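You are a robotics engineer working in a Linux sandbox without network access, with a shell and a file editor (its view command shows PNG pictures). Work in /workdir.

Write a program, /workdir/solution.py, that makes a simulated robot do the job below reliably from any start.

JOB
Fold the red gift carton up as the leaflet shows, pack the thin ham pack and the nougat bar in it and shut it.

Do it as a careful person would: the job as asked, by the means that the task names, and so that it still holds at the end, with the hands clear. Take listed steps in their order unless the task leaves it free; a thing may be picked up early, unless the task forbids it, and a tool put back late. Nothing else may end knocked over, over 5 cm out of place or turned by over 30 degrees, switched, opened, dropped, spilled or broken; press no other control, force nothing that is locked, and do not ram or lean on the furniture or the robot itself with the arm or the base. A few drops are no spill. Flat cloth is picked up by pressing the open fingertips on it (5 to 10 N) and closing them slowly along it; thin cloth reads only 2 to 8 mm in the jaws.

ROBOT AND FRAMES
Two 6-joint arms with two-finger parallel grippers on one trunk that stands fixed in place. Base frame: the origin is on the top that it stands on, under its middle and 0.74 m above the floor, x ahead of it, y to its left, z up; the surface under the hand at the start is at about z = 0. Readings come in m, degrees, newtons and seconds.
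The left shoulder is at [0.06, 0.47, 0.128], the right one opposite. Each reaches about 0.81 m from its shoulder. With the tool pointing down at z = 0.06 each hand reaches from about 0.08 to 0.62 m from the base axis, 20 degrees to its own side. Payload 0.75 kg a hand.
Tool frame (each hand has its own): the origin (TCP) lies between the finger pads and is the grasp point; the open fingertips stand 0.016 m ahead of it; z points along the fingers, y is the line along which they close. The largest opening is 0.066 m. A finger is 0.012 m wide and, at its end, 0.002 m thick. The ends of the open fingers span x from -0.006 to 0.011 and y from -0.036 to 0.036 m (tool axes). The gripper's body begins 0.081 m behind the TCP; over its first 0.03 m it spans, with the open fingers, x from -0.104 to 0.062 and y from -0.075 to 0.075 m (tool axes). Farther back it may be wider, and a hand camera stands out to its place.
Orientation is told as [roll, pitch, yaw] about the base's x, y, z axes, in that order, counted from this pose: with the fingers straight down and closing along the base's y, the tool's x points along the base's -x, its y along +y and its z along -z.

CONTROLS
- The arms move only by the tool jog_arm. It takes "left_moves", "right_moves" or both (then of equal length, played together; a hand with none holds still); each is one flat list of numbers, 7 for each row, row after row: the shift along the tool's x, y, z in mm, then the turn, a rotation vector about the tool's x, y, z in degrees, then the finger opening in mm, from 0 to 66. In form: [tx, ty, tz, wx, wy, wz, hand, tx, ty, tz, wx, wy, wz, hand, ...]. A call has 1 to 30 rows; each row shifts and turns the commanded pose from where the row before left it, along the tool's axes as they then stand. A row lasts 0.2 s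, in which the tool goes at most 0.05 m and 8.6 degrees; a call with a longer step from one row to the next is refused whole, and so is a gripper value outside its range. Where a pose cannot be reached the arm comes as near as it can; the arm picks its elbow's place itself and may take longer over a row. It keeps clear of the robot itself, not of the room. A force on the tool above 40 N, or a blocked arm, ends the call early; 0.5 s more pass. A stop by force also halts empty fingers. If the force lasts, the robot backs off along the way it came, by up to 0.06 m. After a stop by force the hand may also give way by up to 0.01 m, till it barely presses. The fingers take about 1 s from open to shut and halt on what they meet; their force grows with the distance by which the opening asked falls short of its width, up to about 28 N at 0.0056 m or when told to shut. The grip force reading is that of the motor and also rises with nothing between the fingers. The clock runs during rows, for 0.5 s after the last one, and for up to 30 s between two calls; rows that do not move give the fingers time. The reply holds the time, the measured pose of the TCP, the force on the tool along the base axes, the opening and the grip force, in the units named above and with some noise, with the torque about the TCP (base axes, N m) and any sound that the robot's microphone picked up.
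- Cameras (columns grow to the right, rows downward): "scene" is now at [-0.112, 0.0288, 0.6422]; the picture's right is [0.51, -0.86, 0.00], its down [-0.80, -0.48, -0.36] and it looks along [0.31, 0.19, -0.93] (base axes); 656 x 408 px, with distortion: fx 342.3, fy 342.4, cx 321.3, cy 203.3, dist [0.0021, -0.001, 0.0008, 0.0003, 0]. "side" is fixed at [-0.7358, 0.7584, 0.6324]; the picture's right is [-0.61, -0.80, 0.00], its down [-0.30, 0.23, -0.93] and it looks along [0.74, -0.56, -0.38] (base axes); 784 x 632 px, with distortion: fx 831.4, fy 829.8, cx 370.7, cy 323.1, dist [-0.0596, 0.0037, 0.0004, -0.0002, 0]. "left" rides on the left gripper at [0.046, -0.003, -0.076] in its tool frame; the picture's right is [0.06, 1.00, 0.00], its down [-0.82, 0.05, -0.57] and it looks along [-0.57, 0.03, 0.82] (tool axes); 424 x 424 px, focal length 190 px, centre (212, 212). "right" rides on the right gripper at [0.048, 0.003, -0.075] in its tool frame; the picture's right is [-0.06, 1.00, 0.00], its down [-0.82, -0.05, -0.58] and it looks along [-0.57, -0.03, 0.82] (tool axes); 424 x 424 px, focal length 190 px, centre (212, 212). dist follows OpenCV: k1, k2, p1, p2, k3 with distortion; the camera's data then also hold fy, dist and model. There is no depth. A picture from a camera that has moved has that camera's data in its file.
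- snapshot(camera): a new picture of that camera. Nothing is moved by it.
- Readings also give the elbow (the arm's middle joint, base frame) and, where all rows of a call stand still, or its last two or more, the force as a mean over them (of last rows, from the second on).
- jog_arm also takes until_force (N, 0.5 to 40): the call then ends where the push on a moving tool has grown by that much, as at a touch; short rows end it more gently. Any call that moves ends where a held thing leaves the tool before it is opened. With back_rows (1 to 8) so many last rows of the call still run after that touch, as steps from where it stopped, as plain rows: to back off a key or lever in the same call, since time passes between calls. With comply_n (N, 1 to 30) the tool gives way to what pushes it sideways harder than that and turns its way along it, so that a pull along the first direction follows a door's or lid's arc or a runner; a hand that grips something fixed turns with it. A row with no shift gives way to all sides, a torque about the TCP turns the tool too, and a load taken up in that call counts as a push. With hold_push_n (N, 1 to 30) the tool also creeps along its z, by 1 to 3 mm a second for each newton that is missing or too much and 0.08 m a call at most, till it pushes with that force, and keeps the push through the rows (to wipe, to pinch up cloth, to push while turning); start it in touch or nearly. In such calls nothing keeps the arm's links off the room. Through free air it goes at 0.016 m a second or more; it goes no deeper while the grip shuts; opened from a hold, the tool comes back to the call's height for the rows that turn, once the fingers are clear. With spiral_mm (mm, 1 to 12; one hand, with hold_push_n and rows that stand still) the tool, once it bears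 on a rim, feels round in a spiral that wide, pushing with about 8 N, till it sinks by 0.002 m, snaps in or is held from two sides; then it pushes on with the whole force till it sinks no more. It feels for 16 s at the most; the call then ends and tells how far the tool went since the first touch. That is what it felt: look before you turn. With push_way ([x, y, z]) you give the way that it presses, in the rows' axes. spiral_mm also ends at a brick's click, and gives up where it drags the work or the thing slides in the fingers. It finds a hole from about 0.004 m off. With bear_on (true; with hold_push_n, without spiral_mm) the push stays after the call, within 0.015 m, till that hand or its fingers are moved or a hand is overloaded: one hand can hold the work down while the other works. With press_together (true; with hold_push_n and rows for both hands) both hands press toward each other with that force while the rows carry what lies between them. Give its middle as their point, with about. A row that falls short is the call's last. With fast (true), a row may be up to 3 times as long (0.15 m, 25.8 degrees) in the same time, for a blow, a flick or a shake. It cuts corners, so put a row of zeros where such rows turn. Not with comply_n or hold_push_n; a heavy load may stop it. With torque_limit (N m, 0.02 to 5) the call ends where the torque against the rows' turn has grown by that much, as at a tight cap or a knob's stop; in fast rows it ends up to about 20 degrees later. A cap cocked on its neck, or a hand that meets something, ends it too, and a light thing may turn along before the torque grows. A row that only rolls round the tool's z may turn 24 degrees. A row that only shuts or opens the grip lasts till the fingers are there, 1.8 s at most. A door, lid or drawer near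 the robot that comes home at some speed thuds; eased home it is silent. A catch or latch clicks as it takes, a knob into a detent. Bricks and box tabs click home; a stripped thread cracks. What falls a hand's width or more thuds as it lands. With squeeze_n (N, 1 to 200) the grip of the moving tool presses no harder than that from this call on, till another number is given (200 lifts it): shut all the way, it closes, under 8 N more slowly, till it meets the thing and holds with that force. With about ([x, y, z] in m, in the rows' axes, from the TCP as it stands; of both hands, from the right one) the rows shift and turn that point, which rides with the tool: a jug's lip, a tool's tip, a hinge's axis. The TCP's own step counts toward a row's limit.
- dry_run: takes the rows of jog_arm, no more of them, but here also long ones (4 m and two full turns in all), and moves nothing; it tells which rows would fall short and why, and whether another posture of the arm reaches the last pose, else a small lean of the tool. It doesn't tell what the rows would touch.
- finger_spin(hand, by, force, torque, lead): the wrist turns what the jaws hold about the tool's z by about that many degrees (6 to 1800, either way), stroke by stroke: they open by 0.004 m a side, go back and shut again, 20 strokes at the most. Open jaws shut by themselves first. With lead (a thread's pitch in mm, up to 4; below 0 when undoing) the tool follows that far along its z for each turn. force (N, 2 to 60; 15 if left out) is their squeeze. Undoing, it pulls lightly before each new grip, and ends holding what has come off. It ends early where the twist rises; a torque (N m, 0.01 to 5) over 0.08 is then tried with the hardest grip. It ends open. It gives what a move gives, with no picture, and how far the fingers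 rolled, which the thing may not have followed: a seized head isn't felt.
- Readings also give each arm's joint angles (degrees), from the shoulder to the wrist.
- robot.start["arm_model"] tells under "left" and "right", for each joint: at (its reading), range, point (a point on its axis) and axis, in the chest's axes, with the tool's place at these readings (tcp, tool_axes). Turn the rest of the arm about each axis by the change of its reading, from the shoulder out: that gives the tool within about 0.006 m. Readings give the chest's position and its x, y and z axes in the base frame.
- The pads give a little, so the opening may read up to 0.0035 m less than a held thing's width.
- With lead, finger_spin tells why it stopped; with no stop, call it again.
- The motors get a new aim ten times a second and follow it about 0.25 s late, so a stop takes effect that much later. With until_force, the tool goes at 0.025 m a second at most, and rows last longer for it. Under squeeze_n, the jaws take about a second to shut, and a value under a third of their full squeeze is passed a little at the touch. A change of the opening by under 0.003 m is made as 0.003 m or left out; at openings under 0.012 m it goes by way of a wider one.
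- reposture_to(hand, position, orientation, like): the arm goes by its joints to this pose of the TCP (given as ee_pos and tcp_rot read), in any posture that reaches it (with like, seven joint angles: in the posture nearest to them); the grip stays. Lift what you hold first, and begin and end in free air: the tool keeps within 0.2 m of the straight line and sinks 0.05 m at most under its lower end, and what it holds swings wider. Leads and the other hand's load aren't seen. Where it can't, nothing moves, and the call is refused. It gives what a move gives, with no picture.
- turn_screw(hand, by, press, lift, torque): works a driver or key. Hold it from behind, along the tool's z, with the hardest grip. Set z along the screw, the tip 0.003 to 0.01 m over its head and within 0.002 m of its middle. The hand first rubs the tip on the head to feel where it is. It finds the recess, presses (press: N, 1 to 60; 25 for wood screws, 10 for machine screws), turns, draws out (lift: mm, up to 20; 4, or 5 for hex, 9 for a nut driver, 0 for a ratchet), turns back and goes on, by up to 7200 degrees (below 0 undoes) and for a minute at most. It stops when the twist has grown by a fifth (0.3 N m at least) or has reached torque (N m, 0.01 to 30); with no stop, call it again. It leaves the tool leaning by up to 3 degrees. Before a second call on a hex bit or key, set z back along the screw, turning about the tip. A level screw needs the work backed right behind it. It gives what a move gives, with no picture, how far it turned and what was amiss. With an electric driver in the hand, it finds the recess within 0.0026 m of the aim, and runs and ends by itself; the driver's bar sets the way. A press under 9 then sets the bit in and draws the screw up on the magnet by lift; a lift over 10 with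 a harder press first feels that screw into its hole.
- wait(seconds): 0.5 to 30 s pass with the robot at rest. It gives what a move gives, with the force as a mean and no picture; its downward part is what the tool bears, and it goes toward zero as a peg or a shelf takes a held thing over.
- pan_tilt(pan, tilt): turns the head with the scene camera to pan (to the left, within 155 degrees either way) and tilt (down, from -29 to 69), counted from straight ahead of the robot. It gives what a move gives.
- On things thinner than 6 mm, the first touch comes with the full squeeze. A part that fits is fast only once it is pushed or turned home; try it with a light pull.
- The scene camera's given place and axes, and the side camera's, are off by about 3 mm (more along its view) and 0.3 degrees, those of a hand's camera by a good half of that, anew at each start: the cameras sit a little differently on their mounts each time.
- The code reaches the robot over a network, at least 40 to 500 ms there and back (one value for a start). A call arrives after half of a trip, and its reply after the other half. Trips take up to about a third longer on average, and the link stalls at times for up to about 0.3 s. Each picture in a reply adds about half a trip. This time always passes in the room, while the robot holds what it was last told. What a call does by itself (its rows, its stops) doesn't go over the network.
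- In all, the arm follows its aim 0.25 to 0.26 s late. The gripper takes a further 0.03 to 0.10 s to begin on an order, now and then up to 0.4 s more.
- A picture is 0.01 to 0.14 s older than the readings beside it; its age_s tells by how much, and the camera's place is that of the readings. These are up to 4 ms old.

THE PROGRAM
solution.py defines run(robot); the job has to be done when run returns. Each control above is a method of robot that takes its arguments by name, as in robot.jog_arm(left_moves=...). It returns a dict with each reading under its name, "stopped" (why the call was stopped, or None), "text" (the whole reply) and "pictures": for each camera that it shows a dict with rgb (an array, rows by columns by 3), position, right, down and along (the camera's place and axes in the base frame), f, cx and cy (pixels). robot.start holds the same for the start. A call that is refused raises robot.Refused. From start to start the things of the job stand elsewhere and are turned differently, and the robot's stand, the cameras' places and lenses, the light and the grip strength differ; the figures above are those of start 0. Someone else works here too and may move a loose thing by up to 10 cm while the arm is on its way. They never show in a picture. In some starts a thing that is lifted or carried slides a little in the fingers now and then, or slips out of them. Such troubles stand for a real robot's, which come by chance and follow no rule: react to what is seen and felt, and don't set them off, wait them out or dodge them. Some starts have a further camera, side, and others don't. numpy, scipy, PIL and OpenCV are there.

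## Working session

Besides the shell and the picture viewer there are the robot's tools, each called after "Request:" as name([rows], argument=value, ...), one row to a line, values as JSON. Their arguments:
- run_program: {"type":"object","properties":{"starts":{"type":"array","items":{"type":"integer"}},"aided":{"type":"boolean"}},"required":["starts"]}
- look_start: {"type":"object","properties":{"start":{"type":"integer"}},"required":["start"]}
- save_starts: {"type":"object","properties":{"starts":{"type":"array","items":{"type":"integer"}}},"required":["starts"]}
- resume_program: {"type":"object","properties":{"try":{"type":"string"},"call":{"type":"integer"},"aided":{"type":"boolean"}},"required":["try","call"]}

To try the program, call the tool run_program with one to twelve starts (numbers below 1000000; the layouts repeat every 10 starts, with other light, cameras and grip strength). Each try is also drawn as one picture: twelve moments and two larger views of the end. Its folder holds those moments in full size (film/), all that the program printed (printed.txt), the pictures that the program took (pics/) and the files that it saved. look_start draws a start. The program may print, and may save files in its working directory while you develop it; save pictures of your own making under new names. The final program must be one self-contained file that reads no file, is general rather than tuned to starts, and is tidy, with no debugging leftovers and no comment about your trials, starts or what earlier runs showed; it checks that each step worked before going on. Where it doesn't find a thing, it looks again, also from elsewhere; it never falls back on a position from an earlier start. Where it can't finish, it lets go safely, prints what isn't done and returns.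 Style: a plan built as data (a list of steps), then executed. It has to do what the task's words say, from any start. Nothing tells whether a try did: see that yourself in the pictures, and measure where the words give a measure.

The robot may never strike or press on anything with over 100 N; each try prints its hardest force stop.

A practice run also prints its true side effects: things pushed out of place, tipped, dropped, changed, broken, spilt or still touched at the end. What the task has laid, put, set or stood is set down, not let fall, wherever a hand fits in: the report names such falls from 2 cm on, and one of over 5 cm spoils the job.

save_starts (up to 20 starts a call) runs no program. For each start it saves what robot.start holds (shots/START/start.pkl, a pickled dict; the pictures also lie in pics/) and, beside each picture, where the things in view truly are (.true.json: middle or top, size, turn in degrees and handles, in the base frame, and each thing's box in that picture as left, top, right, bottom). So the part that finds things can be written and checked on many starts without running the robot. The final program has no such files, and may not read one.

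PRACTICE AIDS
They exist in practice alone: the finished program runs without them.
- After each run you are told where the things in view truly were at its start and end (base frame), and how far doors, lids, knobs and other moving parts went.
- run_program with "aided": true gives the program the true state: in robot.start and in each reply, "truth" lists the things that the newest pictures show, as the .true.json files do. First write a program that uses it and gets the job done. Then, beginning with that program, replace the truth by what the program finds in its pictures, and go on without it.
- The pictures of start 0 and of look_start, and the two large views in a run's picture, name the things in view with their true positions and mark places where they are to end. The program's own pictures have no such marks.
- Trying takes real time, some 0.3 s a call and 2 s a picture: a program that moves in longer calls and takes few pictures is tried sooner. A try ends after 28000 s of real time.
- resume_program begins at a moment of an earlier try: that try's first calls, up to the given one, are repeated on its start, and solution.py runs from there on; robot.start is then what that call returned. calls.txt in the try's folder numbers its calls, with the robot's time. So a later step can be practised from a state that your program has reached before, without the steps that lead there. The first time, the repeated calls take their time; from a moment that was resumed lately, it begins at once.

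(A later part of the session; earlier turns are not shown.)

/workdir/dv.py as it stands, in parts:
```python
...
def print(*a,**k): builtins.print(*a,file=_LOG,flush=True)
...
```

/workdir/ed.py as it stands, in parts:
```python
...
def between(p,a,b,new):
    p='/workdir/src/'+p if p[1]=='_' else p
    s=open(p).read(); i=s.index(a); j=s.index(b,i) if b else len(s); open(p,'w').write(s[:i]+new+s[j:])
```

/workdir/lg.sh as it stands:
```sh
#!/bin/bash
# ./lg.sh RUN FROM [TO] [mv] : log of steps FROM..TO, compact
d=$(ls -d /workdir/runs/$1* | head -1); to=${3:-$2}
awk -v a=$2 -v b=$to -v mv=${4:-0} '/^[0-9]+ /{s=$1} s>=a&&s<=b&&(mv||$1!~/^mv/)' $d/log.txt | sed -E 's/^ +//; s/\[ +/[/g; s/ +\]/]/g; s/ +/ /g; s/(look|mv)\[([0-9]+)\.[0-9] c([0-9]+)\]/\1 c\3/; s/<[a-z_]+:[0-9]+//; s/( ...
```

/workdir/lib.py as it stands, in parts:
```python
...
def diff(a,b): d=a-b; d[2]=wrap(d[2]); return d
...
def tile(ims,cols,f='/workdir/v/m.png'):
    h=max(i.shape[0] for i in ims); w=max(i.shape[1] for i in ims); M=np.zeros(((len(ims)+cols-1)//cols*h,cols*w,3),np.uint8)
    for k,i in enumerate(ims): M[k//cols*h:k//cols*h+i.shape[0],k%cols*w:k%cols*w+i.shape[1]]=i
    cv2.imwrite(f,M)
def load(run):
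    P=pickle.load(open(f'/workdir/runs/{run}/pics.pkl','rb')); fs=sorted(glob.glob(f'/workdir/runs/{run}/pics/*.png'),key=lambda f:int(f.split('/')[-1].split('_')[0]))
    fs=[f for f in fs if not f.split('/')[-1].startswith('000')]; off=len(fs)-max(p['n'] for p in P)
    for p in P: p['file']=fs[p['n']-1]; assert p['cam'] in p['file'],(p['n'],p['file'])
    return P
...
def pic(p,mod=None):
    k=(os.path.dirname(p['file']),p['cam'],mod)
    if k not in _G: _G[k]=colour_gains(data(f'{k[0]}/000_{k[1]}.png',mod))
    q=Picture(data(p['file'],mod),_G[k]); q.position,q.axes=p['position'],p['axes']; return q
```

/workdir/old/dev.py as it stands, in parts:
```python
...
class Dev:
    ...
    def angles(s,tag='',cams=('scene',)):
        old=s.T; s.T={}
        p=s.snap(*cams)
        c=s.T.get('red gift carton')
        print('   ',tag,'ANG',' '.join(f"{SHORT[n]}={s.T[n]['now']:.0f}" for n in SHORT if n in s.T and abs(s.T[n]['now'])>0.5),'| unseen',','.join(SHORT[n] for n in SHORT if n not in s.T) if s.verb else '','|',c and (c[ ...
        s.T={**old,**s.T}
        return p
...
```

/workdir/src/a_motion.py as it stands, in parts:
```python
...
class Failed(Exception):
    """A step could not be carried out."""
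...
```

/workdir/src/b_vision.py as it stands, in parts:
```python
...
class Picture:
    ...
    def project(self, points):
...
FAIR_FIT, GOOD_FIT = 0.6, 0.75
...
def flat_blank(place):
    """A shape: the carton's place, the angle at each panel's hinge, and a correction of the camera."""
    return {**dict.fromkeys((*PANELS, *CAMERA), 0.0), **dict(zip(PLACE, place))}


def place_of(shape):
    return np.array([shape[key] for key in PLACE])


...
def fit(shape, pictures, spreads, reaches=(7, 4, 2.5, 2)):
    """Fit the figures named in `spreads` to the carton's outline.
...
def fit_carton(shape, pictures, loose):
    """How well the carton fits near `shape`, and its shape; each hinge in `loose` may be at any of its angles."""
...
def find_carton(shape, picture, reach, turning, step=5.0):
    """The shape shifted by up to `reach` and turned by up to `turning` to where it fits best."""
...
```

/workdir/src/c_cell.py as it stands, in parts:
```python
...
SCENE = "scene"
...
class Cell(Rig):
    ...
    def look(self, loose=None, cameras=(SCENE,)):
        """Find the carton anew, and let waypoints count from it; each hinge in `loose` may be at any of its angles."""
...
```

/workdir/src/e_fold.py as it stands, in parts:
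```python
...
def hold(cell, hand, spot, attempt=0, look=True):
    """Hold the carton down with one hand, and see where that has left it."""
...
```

```bash
cd /workdir && for s in 55 69 46 63 40 41 47 48 52 32; do echo == $s; W=150 ./lg.sh 060_start$s 23 23 1 | grep "shut_lid\|hold:1134\|hold:113" | grep -v look | head -13; done
```

```text
== 55
c403 hold:1133 l to[81 -15 59] e[-4.2 -4.5 1.3] F[-3 -1 21] w0.0 
c405 shut_lid:1454 r to[20 112 102] e[-0.7 1.1 0.8] F[3 -4 0] w0.0 |H e[-5 -4 1] F24
c406 shut_lid:1455 r to[20 -2 95] e[0 11 10.3] F[1 2 9] w0.0 |H e[-5 -5 1] F20
c407 shut_lid:1456 r to[20 -19 113] e[3.5 4.7 -5.7] F[-0 4 -1] w49.7 |H e[-6 -8 2] F20
c408 shut_lid:1457 r to[20 -23 99] e[-1.9 -1 2.5] F[-5 4 2] w43.7 |H e[-7 -8 1] F22
c409 shut_lid:1458 r to[20 -14 91] e[4.6 7.3 0.1] F[-4 3 3] w27.8 |H e[-6 -8 1] F22
c410 shut_lid:1459 r to[20 -23 70] e[1.2 11.4 10.5] F[1 0 14] w26.9 |H e[-6 -8 1] F22
c411 shut_lid:1460 r to[20 -36 82] e[4.5 6 -3.8] F[4 -2 0] w48.1 |H e[-8 -11 1] F21
c414 shut_lid:1462 r to[20 -40 63] e[-0 1.7 0.5] F[-1 1 15] w48.1 
c416 shut_lid:1465 r to[150 -30 130] e[2 1.4 1.4] F[-2 3 0] w48.3 
c432 hold:1133 l to[81 -15 59] e[-6.8 -2.2 1.6] F[-1 -2 20] w0.0 
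c434 shut_lid:1454 r to[20 112 102] e[-0.9 -0.3 -0.5] F[3 -2 -0] w0.0 |H e[-7 -2 2] F21
c435 shut_lid:1455 r to[20 -2 95] e[0.6 -0.5 -2.4] F[5 -1 1] w0.0 |H e[-7 -2 1] F21
== 69
c432 hold:1133 l to[81 -15 59] e[-3.5 -6.1 0.3] F[-2 -0 19] w0.0 
c434 shut_lid:1454 r to[20 112 102] e[1.7 -0.8 -1] F[4 -5 -1] w0.0 |H e[-4 -6 0] F20
c435 shut_lid:1455 r to[20 -2 95] e[0.9 7.7 7.7] F[2 2 7] w0.0 |H e[-4 -7 0] F19
c436 shut_lid:1456 r to[20 -19 113] e[2.3 0 -1.6] F[-5 7 0] w49.8 |H e[-5 -9 0] F19
c437 shut_lid:1457 r to[20 -23 99] e[1.7 2 20] F[3 2 15] w44.5 |H e[-5 -9 0] F21
c438 shut_lid:1458 r to[20 -14 91] e[-0.2 -9.7 -0.6] F[-1 -4 4] w28.3 |H e[-3 -5 0] F21
c439 shut_lid:1459 r to[20 -23 70] e[-0.2 -4.4 9] F[9 -10 17] w27.5 |H e[-3 -5 0] F22
c440 shut_lid:1460 r to[20 -36 82] e[1.3 -1.1 0.4] F[3 -3 2] w48.1 |H e[-3 -5 0] F22
c443 shut_lid:1462 r to[20 -40 63] e[2.8 1.3 2.6] F[3 0 14] w47.7 
c445 shut_lid:1465 r to[150 -30 130] e[0.1 -0.7 -0.1] F[-2 3 -2] w48.1 
== 46
c422 hold:1133 l to[81 -15 59] e[-4.5 -6.5 1.7] F[-1 -1 21] w0.0 
c424 shut_lid:1454 r to[20 112 102] e[0.4 0.1 1.6] F[3 -4 1] w0.0 |H e[-5 -6 2] F24
c425 shut_lid:1455 r to[20 -2 95] e[-0.3 10.6 10.8] F[1 3 7] w0.0 |H e[-5 -6 2] F23
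c426 shut_lid:1456 r to[20 -19 113] e[1.6 -1.5 -1] F[-2 3 -0] w49.8 |H e[-7 -9 1] F22
c427 shut_lid:1457 r to[20 -23 99] e[-4.2 -7.4 7.3] F[-3 2 5] w44.6 |H e[-7 -9 1] F23
c428 shut_lid:1458 r to[20 -14 91] e[1.6 0.4 -0.1] F[-4 0 3] w28.1 |H e[-7 -9 1] F23
c429 shut_lid:1459 r to[20 -23 70] e[4.5 11.3 4.7] F[-1 3 7] w29.0 |H e[-7 -9 1] F23
c430 shut_lid:1460 r to[20 -36 82] e[10.8 29.3 5.2] F[6 7 6] w49.8 |H e[-7 -9 1] F26
c436 shut_lid:1462 r to[20 -40 63] e[2.9 0.3 -5.8] F[0 1 10] w46.9 
c438 shut_lid:1465 r to[150 -30 130] e[-1.1 0.2 -0.9] F[-3 2 -1] w46.5 
== 63
c401 hold:1133 l to[81 -15 59] e[-0.5 -2.8 1.8] F[4 -2 23] w0.0 
c403 shut_lid:1454 r to[20 112 102] e[1.3 -1.9 -2.8] F[3 -5 -0] w0.0 |H e[-1 -3 2] F24
c404 shut_lid:1455 r to[20 -2 95] e[0.4 0.8 -2] F[2 -2 2] w0.0 |H e[-1 -3 2] F24
c405 shut_lid:1456 r to[20 -19 113] e[3 3.9 -2.2] F[-5 7 -1] w50.5 |H e[-1 -3 2] F25
c406 shut_lid:1457 r to[20 -23 99] e[0.5 -3.7 -1] F[-4 3 1] w44.3 |H e[-1 -3 2] F24
c407 shut_lid:1458 r to[20 -14 91] e[1 -6.7 -5] F[-2 -2 4] w28.2 |H e[-1 -3 1] F22
c408 shut_lid:1459 r to[20 -23 70] e[1.7 -2.8 -5.2] F[0 -3 4] w28.2 |H e[-1 -3 1] F21
c409 shut_lid:1460 r to[20 -36 82] e[0.9 0.8 -2.8] F[4 -1 2] w47.7 |H e[-1 -3 1] F22
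c412 shut_lid:1462 r to[20 -40 63] e[1.6 0.7 -4.2] F[1 0 12] w47.1 
c414 shut_lid:1465 r to[150 -30 130] e[0.6 1.6 -1.3] F[-2 2 -0] w47.7 
== 40
c397 hold:1133 l to[81 -15 59] e[0.1 -0.2 0.6] F[5 -1 24] w0.0 
c399 shut_lid:1454 r to[20 112 102] e[1.2 -1.2 -0.9] F[3 -5 0] w0.0 |H e[-0 -0 1] F24
c400 shut_lid:1455 r to[20 -2 95] e[0.6 0.2 -0.4] F[2 -3 2] w0.0 |H e[-0 -0 1] F23
c401 shut_lid:1456 r to[20 -19 113] e[2.7 3.7 -1.7] F[-5 6 0] w50.7 |H e[-0 -1 1] F23
c402 shut_lid:1457 r to[20 -23 99] e[0.3 -3.9 -0.1] F[-4 3 1] w44.5 |H e[-0 -1 1] F23
c403 shut_lid:1458 r to[20 -14 91] e[0.7 -6.9 -2.5] F[-3 -2 4] w27.5 |H e[-1 -1 1] F23
c404 shut_lid:1459 r to[20 -23 70] e[0.7 -4.1 -3.7] F[-0 -2 3] w27.5 |H e[-1 -1 1] F23
c405 shut_lid:1460 r to[20 -36 82] e[3.7 4.6 -1] F[4 -0 3] w48.3 |H e[-1 -1 1] F24
c408 shut_lid:1462 r to[20 -40 63] e[2.9 3.2 -3.4] F[-1 3 10] w47.9 
c410 shut_lid:1465 r to[150 -30 130] e[-0 -0.1 0.3] F[-4 4 0] w47.9 
== 41
c414 hold:1133 l to[81 -15 59] e[2 -4 0.9] F[6 -2 24] w0.0 
c416 shut_lid:1454 r to[20 112 102] e[4.1 -1 0.1] F[1 -3 1] w0.0 |H e[2 -4 1] F25
c417 shut_lid:1455 r to[20 -2 95] e[3.2 0.7 -0.9] F[3 -3 2] w0.0 |H e[2 -4 1] F24
c418 shut_lid:1456 r to[20 -19 113] e[5.5 2.4 -1.5] F[-4 9 0] w50.2 |H e[1 -4 1] F23
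c419 shut_lid:1457 r to[20 -23 99] e[4.1 -3.5 0.3] F[-3 3 1] w44.3 |H e[1 -4 1] F23
c420 shut_lid:1458 r to[20 -14 91] e[4.3 -7.5 -3.4] F[-3 -1 4] w28.8 |H e[1 -4 1] F23
c421 shut_lid:1459 r to[20 -23 70] e[4.6 -4.3 -4.6] F[1 -4 3] w28.6 |H e[1 -4 1] F23
c422 shut_lid:1460 r to[20 -36 82] e[4 -0.7 -1.4] F[2 -2 1] w48.4 |H e[1 -4 1] F23
c425 shut_lid:1462 r to[20 -40 63] e[5.2 -1.7 -3.2] F[-1 1 8] w48.2 
c427 shut_lid:1465 r to[150 -30 130] e[3.5 0.2 -0.3] F[-2 3 1] w48.2 
== 47
c422 hold:1133 l to[81 -15 59] e[2.5 -2.1 1.8] F[6 -1 25] w0.0 
c424 shut_lid:1454 r to[20 112 102] e[-1.2 -0.9 0.1] F[3 -4 -0] w0.0 |H e[2 -2 2] F24
c425 shut_lid:1455 r to[20 -2 95] e[-1.7 -0.8 -0.6] F[3 -3 0] w0.0 |H e[2 -2 2] F24
c426 shut_lid:1456 r to[20 -19 113] e[0.4 1.7 -1.8] F[-4 6 1] w50.4 |H e[2 -2 2] F24
c427 shut_lid:1457 r to[20 -23 99] e[-2 -5.4 -0.7] F[-3 3 1] w44.3 |H e[2 -2 2] F24
c428 shut_lid:1458 r to[20 -14 91] e[-1.6 -9.1 -4.2] F[-1 -3 4] w27.7 |H e[2 -2 2] F23
c429 shut_lid:1459 r to[20 -23 70] e[-1.2 -5.9 -4] F[-2 -4 3] w27.4 |H e[2 -2 2] F23
c430 shut_lid:1460 r to[20 -36 82] e[-0.9 -0.2 -0.5] F[3 -2 2] w48.2 |H e[1 -2 2] F24
c433 shut_lid:1462 r to[20 -40 63] e[0.4 -1.6 -3.7] F[-1 0 9] w47.9 
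c435 shut_lid:1465 r to[150 -30 130] e[-0.9 -1.9 0.7] F[-2 2 0] w48.2 
== 48
c422 hold:1133 l to[81 -15 59] e[-4.7 -4.3 0.6] F[-1 -0 21] w0.0 
c424 shut_lid:1454 r to[20 112 102] e[0.1 1.5 -0.5] F[4 -5 -1] w0.0 |H e[-5 -4 1] F22
c425 shut_lid:1455 r to[20 -2 95] e[0.4 7.6 2.4] F[4 -2 2] w0.0 |H e[-5 -4 1] F22
c426 shut_lid:1456 r to[20 -19 113] e[2 6.1 -2.6] F[-5 7 -0] w50.4 |H e[-5 -5 0] F22
c427 shut_lid:1457 r to[20 -23 99] e[-2.4 -4.1 0.2] F[-4 2 2] w44.7 |H e[-5 -5 0] F21
c428 shut_lid:1458 r to[20 -14 91] e[-3 -8.1 -2.8] F[-3 -3 4] w29.4 |H e[-5 -5 0] F21
c429 shut_lid:1459 r to[20 -23 70] e[-2.3 -2.3 -2.9] F[1 -5 8] w35.4 |H e[-5 -5 0] F22
c430 shut_lid:1460 r to[20 -36 82] e[-1.3 4.5 0.7] F[4 -1 4] w47.8 |H e[-5 -5 0] F23
c433 shut_lid:1462 r to[20 -40 63] e[-0.4 2.6 -3.2] F[1 2 13] w47.1 
c435 shut_lid:1465 r to[150 -30 130] e[-1.7 2 -0.5] F[-3 4 -0] w47.6 
== 52
c405 hold:1133 l to[81 -15 59] e[0.4 -4 0.5] F[5 -2 23] w0.0 
c407 shut_lid:1454 r to[20 112 102] e[-1.1 1.9 -3.1] F[5 -5 -0] w0.0 |H e[0 -4 0] F25
c408 shut_lid:1455 r to[20 -2 95] e[0.6 1.1 -0.4] F[5 -6 1] w0.0 |H e[-0 -4 0] F25
c409 shut_lid:1456 r to[20 -19 113] e[2.4 4.6 -1.3] F[-5 9 1] w50.0 |H e[-0 -4 0] F22
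c410 shut_lid:1457 r to[20 -23 99] e[-1.6 -3.4 0.3] F[-5 3 1] w43.7 |H e[-0 -4 0] F24
c411 shut_lid:1458 r to[20 -14 91] e[-1.3 -5.2 -3.3] F[-2 -3 3] w27.8 |H e[-1 -4 0] F23
c412 shut_lid:1459 r to[20 -23 70] e[-1.2 -1.4 -3.2] F[-1 -2 4] w28.1 |H e[-1 -4 0] F23
c413 shut_lid:1460 r to[20 -36 82] e[1 5.9 -1] F[3 -0 3] w47.7 |H e[-1 -4 0] F24
c416 shut_lid:1462 r to[20 -40 63] e[1.9 4 -3.4] F[-1 2 10] w47.7 
c418 shut_lid:1465 r to[150 -30 130] e[2.6 2.9 -1] F[-3 3 -0] w47.7 
== 32
c419 hold:1133 l to[81 -15 59] e[-2.7 -4.9 2.3] F[8 -1 26] w0.0 
c421 shut_lid:1454 r to[20 112 102] e[-1 -1.9 -2.6] F[4 -5 0] w0.0 |H e[-3 -5 2] F25
c422 shut_lid:1455 r to[20 -2 95] e[0.1 0.4 -0.7] F[4 -4 1] w0.0 |H e[-3 -5 2] F26
c423 shut_lid:1456 r to[20 -19 113] e[1.4 3.9 -2.4] F[-5 7 1] w50.8 |H e[-3 -5 2] F24
c424 shut_lid:1457 r to[20 -23 99] e[-0.2 -4 -1.5] F[-4 4 0] w44.8 |H e[-3 -5 2] F26
c425 shut_lid:1458 r to[20 -14 91] e[-0.3 -8.4 -4.3] F[-3 -3 3] w28.8 |H e[-3 -5 2] F25
c426 shut_lid:1459 r to[20 -23 70] e[0.2 -0.2 -2.2] F[-3 -0 4] w29.2 |H e[-3 -5 2] F24
c427 shut_lid:1460 r to[20 -36 82] e[2.7 4.1 -1.5] F[2 -1 2] w47.8 |H e[-3 -5 2] F26
c430 shut_lid:1462 r to[20 -40 63] e[2.8 2.6 -3.3] F[0 2 11] w47.4 
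c432 shut_lid:1465 r to[150 -30 130] e[-0.6 0.6 -1.8] F[-3 3 1] w47.6 
```

```bash
cd /workdir && cat > /tmp/t.py <<'EOF'
from lib import *
ims=[]
for s in (69,46,63):
    P=load(f'060_start{s}'); Q=[p for p in P if p['step']==23][-3:]
    print(s,[(p['cam'],p['call']) for p in Q],{k:round(v) for k,v in Q[-1]['true'].items() if k in('lid','tuck','Rw','Lw')})
    for p in Q:
        q=pic(p); im=np.clip(q.raw[...,::-1],0,255).astype(np.uint8)
        if p['cam']=='scene':
            c=q.project(np.array([p['place'][0],p['place'][1],50.])); im=cv2.resize(cv2.getRectSubPix(im,(141,141),tuple(c)),(424,424),interpolation=cv2.INTER_CUBIC)
        ims.append(im)
tile(ims,3)
EOF
python - < /tmp/t.py
```

```text
69 [('left', 448), ('right', 449), ('scene', 450)] {'lid': 52, 'tuck': 42, 'Lw': 95, 'Rw': 89}
46 [('left', 441), ('right', 442), ('scene', 443)] {'lid': -4, 'tuck': 73, 'Lw': 92, 'Rw': 75}
63 [('left', 417), ('right', 418), ('scene', 419)] {'lid': 92, 'tuck': 88, 'Lw': 93, 'Rw': 91}
```

View /workdir/v/m.png

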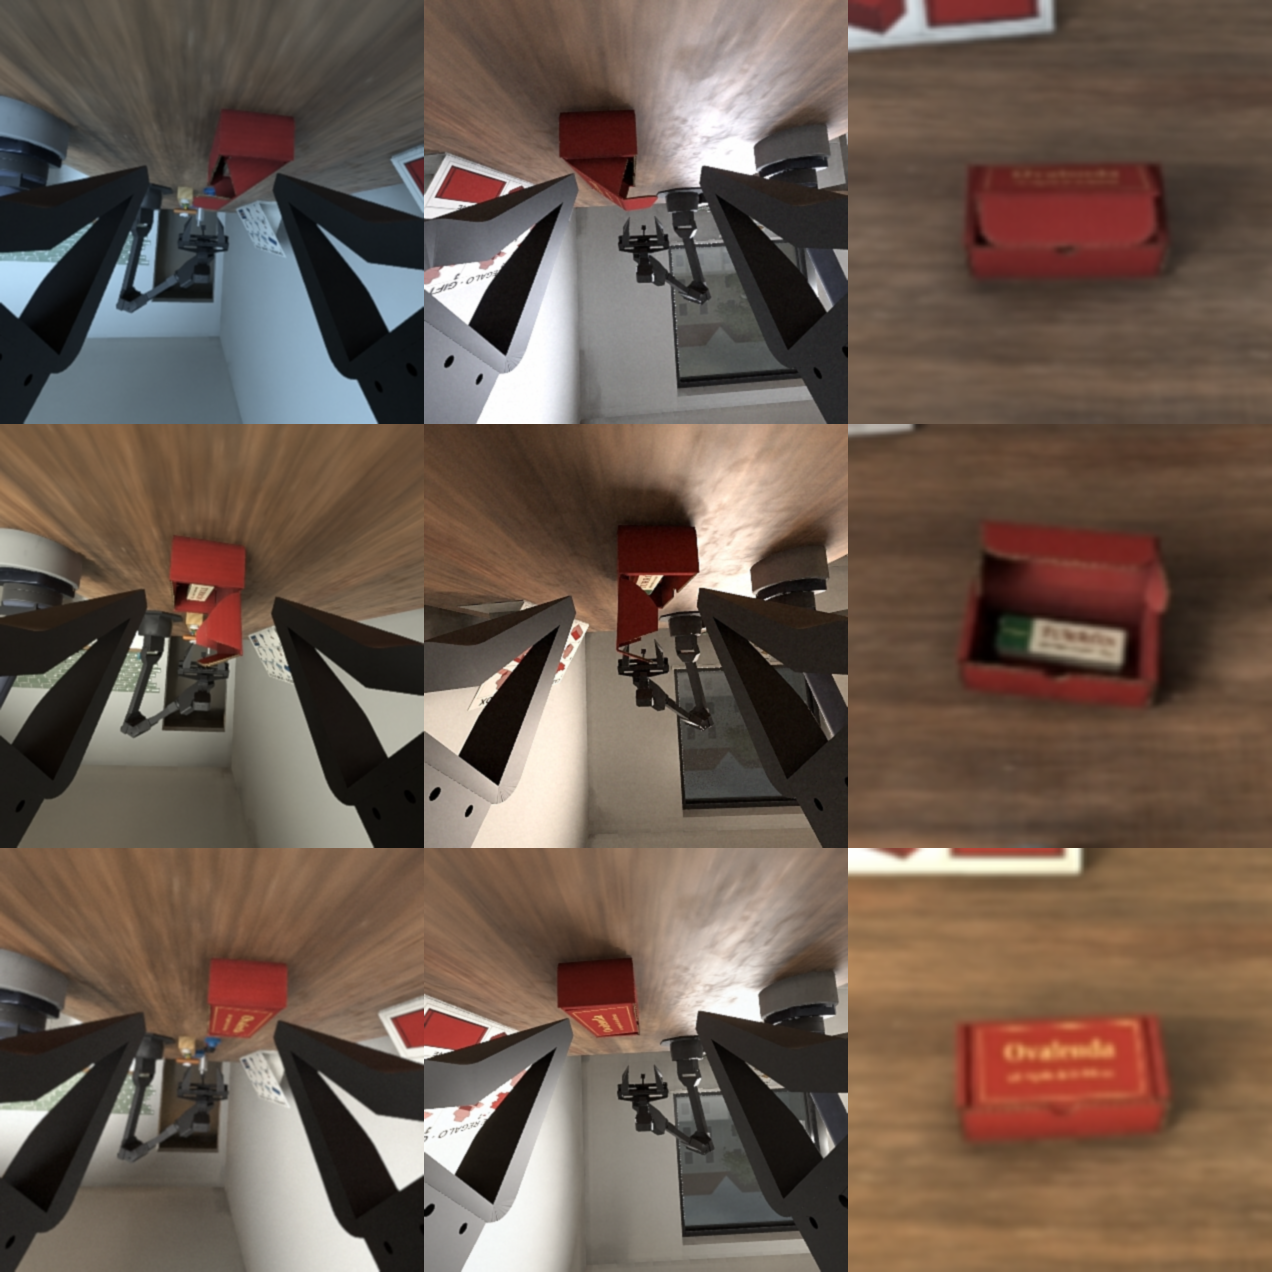

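```bash
cd /workdir && cat > /tmp/t.py <<'EOF'
from lib import *
src=open('src/c_cell.py').read()
class Rig: pass
exec(src)
class C(Cell):
    def __init__(s): pass
    def use_carton_frame(s): pass
    def picture(s,c): return s.P[c]
for s in (69,55,46,63,40,41,47,48,52,32):
    P=load(f'060_start{s}'); A=[p for p in P if p['step']==23 and 'check' in p['where']]
    for k in range(0,len(A),3):
        Q=A[k:k+3]
        c=C(); c.P={p['cam']:pic(p) for p in Q}; c.shape=Q[-1]['shape']; c.folds=Q[-1]['folds']; c.holds={}; c.locked=set(c.folds)-{'lid','tuck','left wing','right wing'}
        T=Q[-1]['true']; t=time.time()
        try:
            f=c.look({'lid':range(-39,92,10),'tuck':range(9,90,20)},('scene','left','right'))
            sh=[fit(f,[q],{'x':.01},(2,))[1:] for q in c.P.values()]
            print(s,'true',round(T['lid']),round(T['tuck']),'seen',round(f['lid']),round(f['tuck']),diff(place_of(f),Q[-1]['place']),[(int(a),round(b,2)) for a,b in sh],round(time.time()-t,1))
        except Failed as e: print(s,'true',round(T['lid']),round(T['tuck']),e)
EOF
python - < /tmp/t.py
```

```text
Traceback (most recent call last):
  File "<stdin>", line 16, in <module>
  File "<string>", line 52, in look
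  File "<stdin>", line 8, in picture
KeyError: 'left'
```

```bash
cd /workdir && sed -i "s/A=\[p for p in P if p\['step'\]==23 and 'check' in p\['where'\]\]/A=[q for i,p in enumerate(P) if p['step']==23 and 'check' in p['where'] for q in P[i-2:i+1]]/" /tmp/t.py && python - < /tmp/t.py
```

```text
69 true 52 42 seen 53 42 [ 4.9 -4.2 -1. ] [(218, np.float64(0.95)), (113, np.float64(0.73)), (134, np.float64(0.96))] 0.4
55 true 45 52 seen 45 52 [ 1.7 -2.5 -0.7] [(148, np.float64(0.91)), (117, np.float64(0.97)), (136, np.float64(0.92))] 1.6
55 true 52 42 seen 52 43 [ 1.8 -1.5 -0.5] [(79, np.float64(0.57)), (159, np.float64(0.69)), (129, np.float64(0.9))] 3.4
46 true -4 73 the carton isn't seen in the shape that it should have
63 true 92 88 seen 92 89 [-3.9  1.2  0.3] [(111, np.float64(0.85)), (113, np.float64(0.82)), (116, np.float64(0.84))] 0.4
40 true 92 88 seen 91 89 [-2.1  3.2  1.2] [(116, np.float64(0.77)), (97, np.float64(0.83)), (115, np.float64(0.86))] 0.4
41 true 92 88 seen 87 89 [  4.6   0.  179.8] [(145, np.float64(0.88)), (141, np.float64(0.84)), (151, np.float64(0.92))] 3.2
47 true 92 88 seen 92 89 [ 4.1 -2.2 -0. ] [(110, np.float64(0.91)), (109, np.float64(0.76)), (123, np.float64(0.87))] 0.4
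48 true 92 88 seen 90 85 [ 2.3  2.3 -0. ] [(137, np.float64(0.79)), (117, np.float64(0.88)), (136, np.float64(0.87))] 0.5
52 true 92 88 seen 87 89 [  2.3   2.  179.8] [(143, np.float64(0.87)), (146, np.float64(0.88)), (143, np.float64(0.88))] 3.3
32 true 92 88 seen 92 89 [ 4.5  1.  -1. ] [(65, np.float64(0.46)), (115, np.float64(0.91)), (133, np.float64(0.93))] 0.4
```

```bash
cd /workdir
cat ed.py; python - <<'EOF'
from ed import *
between('c_cell.py','''        share, found = fit_carton(shape, pictures, loose)
''','''        self.shape = found
''','''        share, found = fit_carton(shape, pictures, loose)
        for reach, turning, hinges in ((0, 0, all_loose), (150, 45, loose), (150, 45, all_loose)):
            trial = shape
            for _ in range(2):
                if share < GOOD_FIT:
                    trial_share, trial = fit_carton(find_carton(trial, pictures[0], reach, turning), pictures, hinges)
                    share, found = max((share, found), (trial_share, trial), key=lambda result: result[0])
        if share < FAIR_FIT:
            share, found = fit_carton(find_carton(shape, pictures[0], 300, 180), pictures, loose)
            if share < GOOD_FIT:
                raise Failed("the carton isn't seen in the shape that it should have")
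''')
EOF
sed -n 44,72p src/c_cell.py; python - < /tmp/t.py
```

```text
def sub(p,*pairs):
    p='/workdir/src/'+p if '.' not in p[:-3] and not p.startswith('/') and p[1]=='_' else p
    s=open(p).read()
    for a,b in zip(pairs[::2],pairs[1::2]):
        assert s.count(a)==1,(p,s.count(a),a)
        s=s.replace(a,b)
    open(p,'w').write(s)
def between(p,a,b,new):
    p='/workdir/src/'+p if p[1]=='_' else p
    s=open(p).read(); i=s.index(a); j=s.index(b,i) if b else len(s); open(p,'w').write(s[:i]+new+s[j:])
        picture.position, picture.axes = self.camera_pose(camera, picture.joints + arm.offset, error)
        return picture

    def look(self, loose=None, cameras=(SCENE,)):
        """Find the carton anew, and let waypoints count from it; each hinge in `loose` may be at any of its angles."""
        shape = {**flat_blank(place_of(self.shape)), **self.folds}
        if shape["back"] < 30 and not any(spot and spot.on_floor for spot in self.holds.values()):
            shape.update(floor=shape["back"], back=0)       # it rests on the lid, with the floor in the air
        pictures = [self.picture(camera) for camera in cameras]
        loose = loose or {}
        all_loose = {hinge: shape[hinge] + np.arange(-100, 41, 10) for hinge in self.folds if hinge not in self.locked}
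        all_loose.update(loose)
        share, found = fit_carton(shape, pictures, loose)
        for reach, turning, hinges in ((0, 0, all_loose), (150, 45, loose), (150, 45, all_loose)):
            trial = shape
            for _ in range(2):
                if share < GOOD_FIT:
                    trial_share, trial = fit_carton(find_carton(trial, pictures[0], reach, turning), pictures, hinges)
                    share, found = max((share, found), (trial_share, trial), key=lambda result: result[0])
        if share < FAIR_FIT:
            share, found = fit_carton(find_carton(shape, pictures[0], 300, 180), pictures, loose)
            if share < GOOD_FIT:
                raise Failed("the carton isn't seen in the shape that it should have")
        self.shape = found
        self.use_carton_frame()
        return found

    def use_carton_frame(self):
        self.use_frame(place_of(self.shape), mirrored=True)
69 true 52 42 seen 53 42 [ 4.9 -4.2 -1. ] [(218, np.float64(0.95)), (113, np.float64(0.73)), (134, np.float64(0.96))] 0.6
55 true 45 52 seen 45 52 [ 1.7 -2.5 -0.7] [(148, np.float64(0.91)), (117, np.float64(0.97)), (136, np.float64(0.92))] 2.2
55 true 52 42 seen 50 45 [ 2.1 -1.6 -0.3] [(103, np.float64(0.75)), (150, np.float64(0.77)), (135, np.float64(0.89))] 1.3
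46 true -4 73 the carton isn't seen in the shape that it should have
63 true 92 88 seen 92 89 [-3.9  1.2  0.3] [(111, np.float64(0.85)), (113, np.float64(0.82)), (116, np.float64(0.84))] 0.4
40 true 92 88 seen 91 89 [-2.1  3.2  1.2] [(116, np.float64(0.77)), (97, np.float64(0.83)), (115, np.float64(0.86))] 0.4
41 true 92 88 seen 92 89 [ 4.7  0.  -0.2] [(117, np.float64(0.83)), (113, np.float64(0.79)), (125, np.float64(0.92))] 1.3
47 true 92 88 seen 92 89 [ 4.1 -2.2 -0. ] [(110, np.float64(0.91)), (109, np.float64(0.76)), (123, np.float64(0.87))] 0.4
48 true 92 88 seen 90 85 [ 2.3  2.3 -0. ] [(137, np.float64(0.79)), (117, np.float64(0.88)), (136, np.float64(0.87))] 0.4
52 true 92 88 seen 92 89 [ 2.4  2.  -0.2] [(106, np.float64(0.79)), (117, np.float64(0.86)), (120, np.float64(0.87))] 1.5
32 true 92 88 seen 92 89 [ 4.5  1.  -1. ] [(65, np.float64(0.46)), (115, np.float64(0.91)), (133, np.float64(0.93))] 0.4
```

```bash
cd /workdir && cat > /tmp/t2.py <<'EOF'
from lib import *
src=open('src/c_cell.py').read()
class Rig: pass
exec(src)
class C(Cell):
    def __init__(s): pass
    def use_carton_frame(s): pass
    def picture(s,c): return s.P[c]
_f=fit_carton
def fit_carton(shape,p,l):
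    r=_f(shape,p,l); print('   ',place_of(shape),'->',round(r[0],2),place_of(r[1]),{k:round(r[1][k]) for k in l}); return r
P=load(f'060_start46'); Q=P[-3:]
for cams in (('scene',),('scene','left','right')):
    c=C(); c.P={p['cam']:pic(p) for p in Q}; c.shape=Q[-1]['shape']; c.folds=Q[-1]['folds']; c.holds={}; c.locked=set(c.folds)-{'lid','tuck','left wing','right wing'}
    print(Q[-1]['place'])
    try: f=c.look({} if len(cams)==1 else {'lid':range(-39,92,10),'tuck':range(9,90,20)},cams)
    except Failed as e: print(e)
EOF
python - < /tmp/t2.py
```

```text
[235. -26. -97.]
    [298.  -16.8 -89. ] -> 0.0 [304.1 -27.3 -95.8] {}
    [298.  -16.8 -89. ] -> 0.4 [317.6 -25.1 -95. ] {'lid': 93, 'tuck': 89, 'left wing': 95, 'right wing': 42}
    [317.6 -25.1 -95. ] -> 0.56 [321.5 -27.4 -97.1] {'lid': 101, 'tuck': 89, 'left wing': 95, 'right wing': 42}
    [308.  -41.8 -94. ] -> 0.53 [309.3 -39.6 -94.9] {}
    [309.3 -39.6 -94.9] -> 0.57 [316.7 -40.6 -94.9] {}
    [308.  -41.8 -94. ] -> 0.59 [317.5 -41.9 -96.4] {'lid': 134, 'tuck': 89, 'left wing': 95, 'right wing': 95}
    [317.5 -36.9 -96.4] -> 0.65 [319.6 -42.  -96.8] {'lid': 136, 'tuck': 89, 'left wing': 96, 'right wing': 95}
[235. -26. -97.]
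    [298.  -16.8 -89. ] -> 0.12 [299.7 -20.5 -91.6] {'lid': 53, 'tuck': 75}
    [298.  -16.8 -89. ] -> 0.1 [300.4 -22.5 -92.2] {'lid': 53, 'tuck': 75, 'left wing': 95, 'right wing': 65}
    [300.4 -22.5 -92.2] -> 0.18 [304.1 -34.2 -96.4] {'lid': 64, 'tuck': 64, 'left wing': 95, 'right wing': 63}
    [308.  -41.8 -94. ] -> 0.21 [303.2 -39.1 -95.2] {'lid': 57, 'tuck': 35}
    [303.2 -39.1 -95.2] -> 0.19 [303.2 -38.7 -95.2] {'lid': 57, 'tuck': 35}
    [308.  -41.8 -94. ] -> 0.2 [303.  -39.  -95.2] {'lid': 57, 'tuck': 35, 'left wing': 105, 'right wing': 95}
    [303.  -39.  -95.2] -> 0.2 [302.9 -38.9 -95.2] {'lid': 57, 'tuck': 35, 'left wing': 105, 'right wing': 85}
    [308.  -41.8  86. ] -> 0.23 [308.  -40.2  84. ] {'lid': -18, 'tuck': 87}
the carton isn't seen in the shape that it should have
```

```bash
cd /workdir && python - <<'EOF'
from ed import *
between('c_cell.py','''    def look(self, loose=None''','''    def use_carton_frame''','''    def guesses(self, picture, loose):
        """Shapes that the carton may have, the likeliest first, each with the hinges that may be at other angles."""
        def all_loose(shape):
            return {**{hinge: shape[hinge] + np.arange(-100, 41, 10) for hinge in self.folds
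                       if hinge not in self.locked}, **loose}

        shape = {**flat_blank(place_of(self.shape)), **self.folds}
        if shape["back"] < 30 and not any(spot and spot.on_floor for spot in self.holds.values()):
            shape.update(floor=shape["back"], back=0)       # it rests on the lid, with the floor in the air
        yield shape, loose
        yield shape, all_loose(shape)
        for undone in (0, 1 / 3, 2 / 3, 1):     # it may have been moved, and the last fold may not have held
            guess = {key: shape[key] + undone * (self.shape[key] - shape[key]) for key in shape}
            guess = find_carton(guess, picture, 150, 45)
            yield guess, loose
            yield guess, all_loose(guess)

    def look(self, loose=None, cameras=(SCENE,)):
        """Find the carton anew, and let waypoints count from it.

        Each hinge in `loose` may be at any of the angles given for it.
        """
        pictures, share, found = [self.picture(camera) for camera in cameras], 0, None
        for guess, hinges in self.guesses(pictures[0], loose or {}):
            new_share, new = fit_carton(guess, pictures, hinges)
            if new_share > share + 0.05:
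                share, found = new_share, new
            if share > GOOD_FIT:
                break
        if share < FAIR_FIT:
            share, found = fit_carton(find_carton(self.shape, pictures[0], 300, 180), pictures, loose or {})
            if share < GOOD_FIT:
                raise Failed("the carton isn't seen in the shape that it should have")
        self.shape = found
        self.use_carton_frame()
        return found

''')
EOF
python - < /tmp/t2.py; python - < /tmp/t.py
```

```text
[235. -26. -97.]
    [298.  -16.8 -89. ] -> 0.0 [304.1 -27.3 -95.8] {}
    [298.  -16.8 -89. ] -> 0.4 [317.6 -25.1 -95. ] {'lid': 93, 'tuck': 89, 'left wing': 95, 'right wing': 42}
    [308.  -41.8 -94. ] -> 0.53 [309.3 -39.6 -94.9] {}
    [308.  -41.8 -94. ] -> 0.59 [317.5 -41.9 -96.4] {'lid': 134, 'tuck': 89, 'left wing': 95, 'right wing': 95}
    [303.  -36.8 -94. ] -> 0.47 [312.3 -39.5 -93.3] {}
    [303.  -36.8 -94. ] -> 0.47 [312.3 -39.5 -93.3] {'lid': 49, 'tuck': 77, 'left wing': 95, 'right wing': 95}
    [238.  -31.8 -99. ] -> 0.9 [239.9 -27.1 -97.2] {}
[235. -26. -97.]
    [298.  -16.8 -89. ] -> 0.12 [299.7 -20.5 -91.6] {'lid': 53, 'tuck': 75}
    [298.  -16.8 -89. ] -> 0.1 [300.4 -22.5 -92.2] {'lid': 53, 'tuck': 75, 'left wing': 95, 'right wing': 65}
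    [308.  -41.8 -94. ] -> 0.21 [303.2 -39.1 -95.2] {'lid': 57, 'tuck': 35}
    [308.  -41.8 -94. ] -> 0.2 [303.  -39.  -95.2] {'lid': 57, 'tuck': 35, 'left wing': 105, 'right wing': 95}
    [303.  -36.8 -94. ] -> 0.2 [302.6 -38.8 -95.1] {'lid': 58, 'tuck': 35}
    [303.  -36.8 -94. ] -> 0.2 [302.6 -38.7 -95. ] {'lid': 58, 'tuck': 34, 'left wing': 95, 'right wing': 95}
    [238.  -31.8 -99. ] -> 0.89 [238.9 -26.8 -96.8] {'lid': -3, 'tuck': 74}
69 true 52 42 seen 53 42 [ 4.9 -4.2 -1. ] [(218, np.float64(0.95)), (113, np.float64(0.73)), (134, np.float64(0.96))] 0.4
55 true 45 52 seen 45 52 [ 1.7 -2.5 -0.7] [(148, np.float64(0.91)), (117, np.float64(0.97)), (136, np.float64(0.92))] 1.4
55 true 52 42 seen 50 45 [ 1.7 -1.4 -0.7] [(107, np.float64(0.73)), (156, np.float64(0.69)), (126, np.float64(0.9))] 3.9
46 true -4 73 seen -3 74 [ 3.9 -0.8  0.2] [(129, np.float64(0.89)), (129, np.float64(0.9)), (151, np.float64(0.88))] 3.2
63 true 92 88 seen 92 89 [-3.9  1.2  0.3] [(111, np.float64(0.85)), (113, np.float64(0.82)), (116, np.float64(0.84))] 0.4
40 true 92 88 seen 91 89 [-2.1  3.2  1.2] [(116, np.float64(0.77)), (97, np.float64(0.83)), (115, np.float64(0.86))] 0.5
41 true 92 88 seen 92 89 [ 4.3  0.1 -0. ] [(100, np.float64(0.79)), (120, np.float64(0.75)), (122, np.float64(0.9))] 2.5
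47 true 92 88 seen 92 89 [ 4.1 -2.2 -0. ] [(110, np.float64(0.91)), (109, np.float64(0.76)), (123, np.float64(0.87))] 1.2
48 true 92 88 seen 90 85 [ 2.3  2.3 -0. ] [(137, np.float64(0.79)), (117, np.float64(0.88)), (136, np.float64(0.87))] 0.8
52 true 92 88 seen 92 89 [ 2.4  2.  -0.3] [(101, np.float64(0.75)), (115, np.float64(0.86)), (121, np.float64(0.88))] 4.7
32 true 92 88 seen 92 89 [ 4.5  1.  -1. ] [(65, np.float64(0.46)), (115, np.float64(0.91)), (133, np.float64(0.93))] 0.4
```

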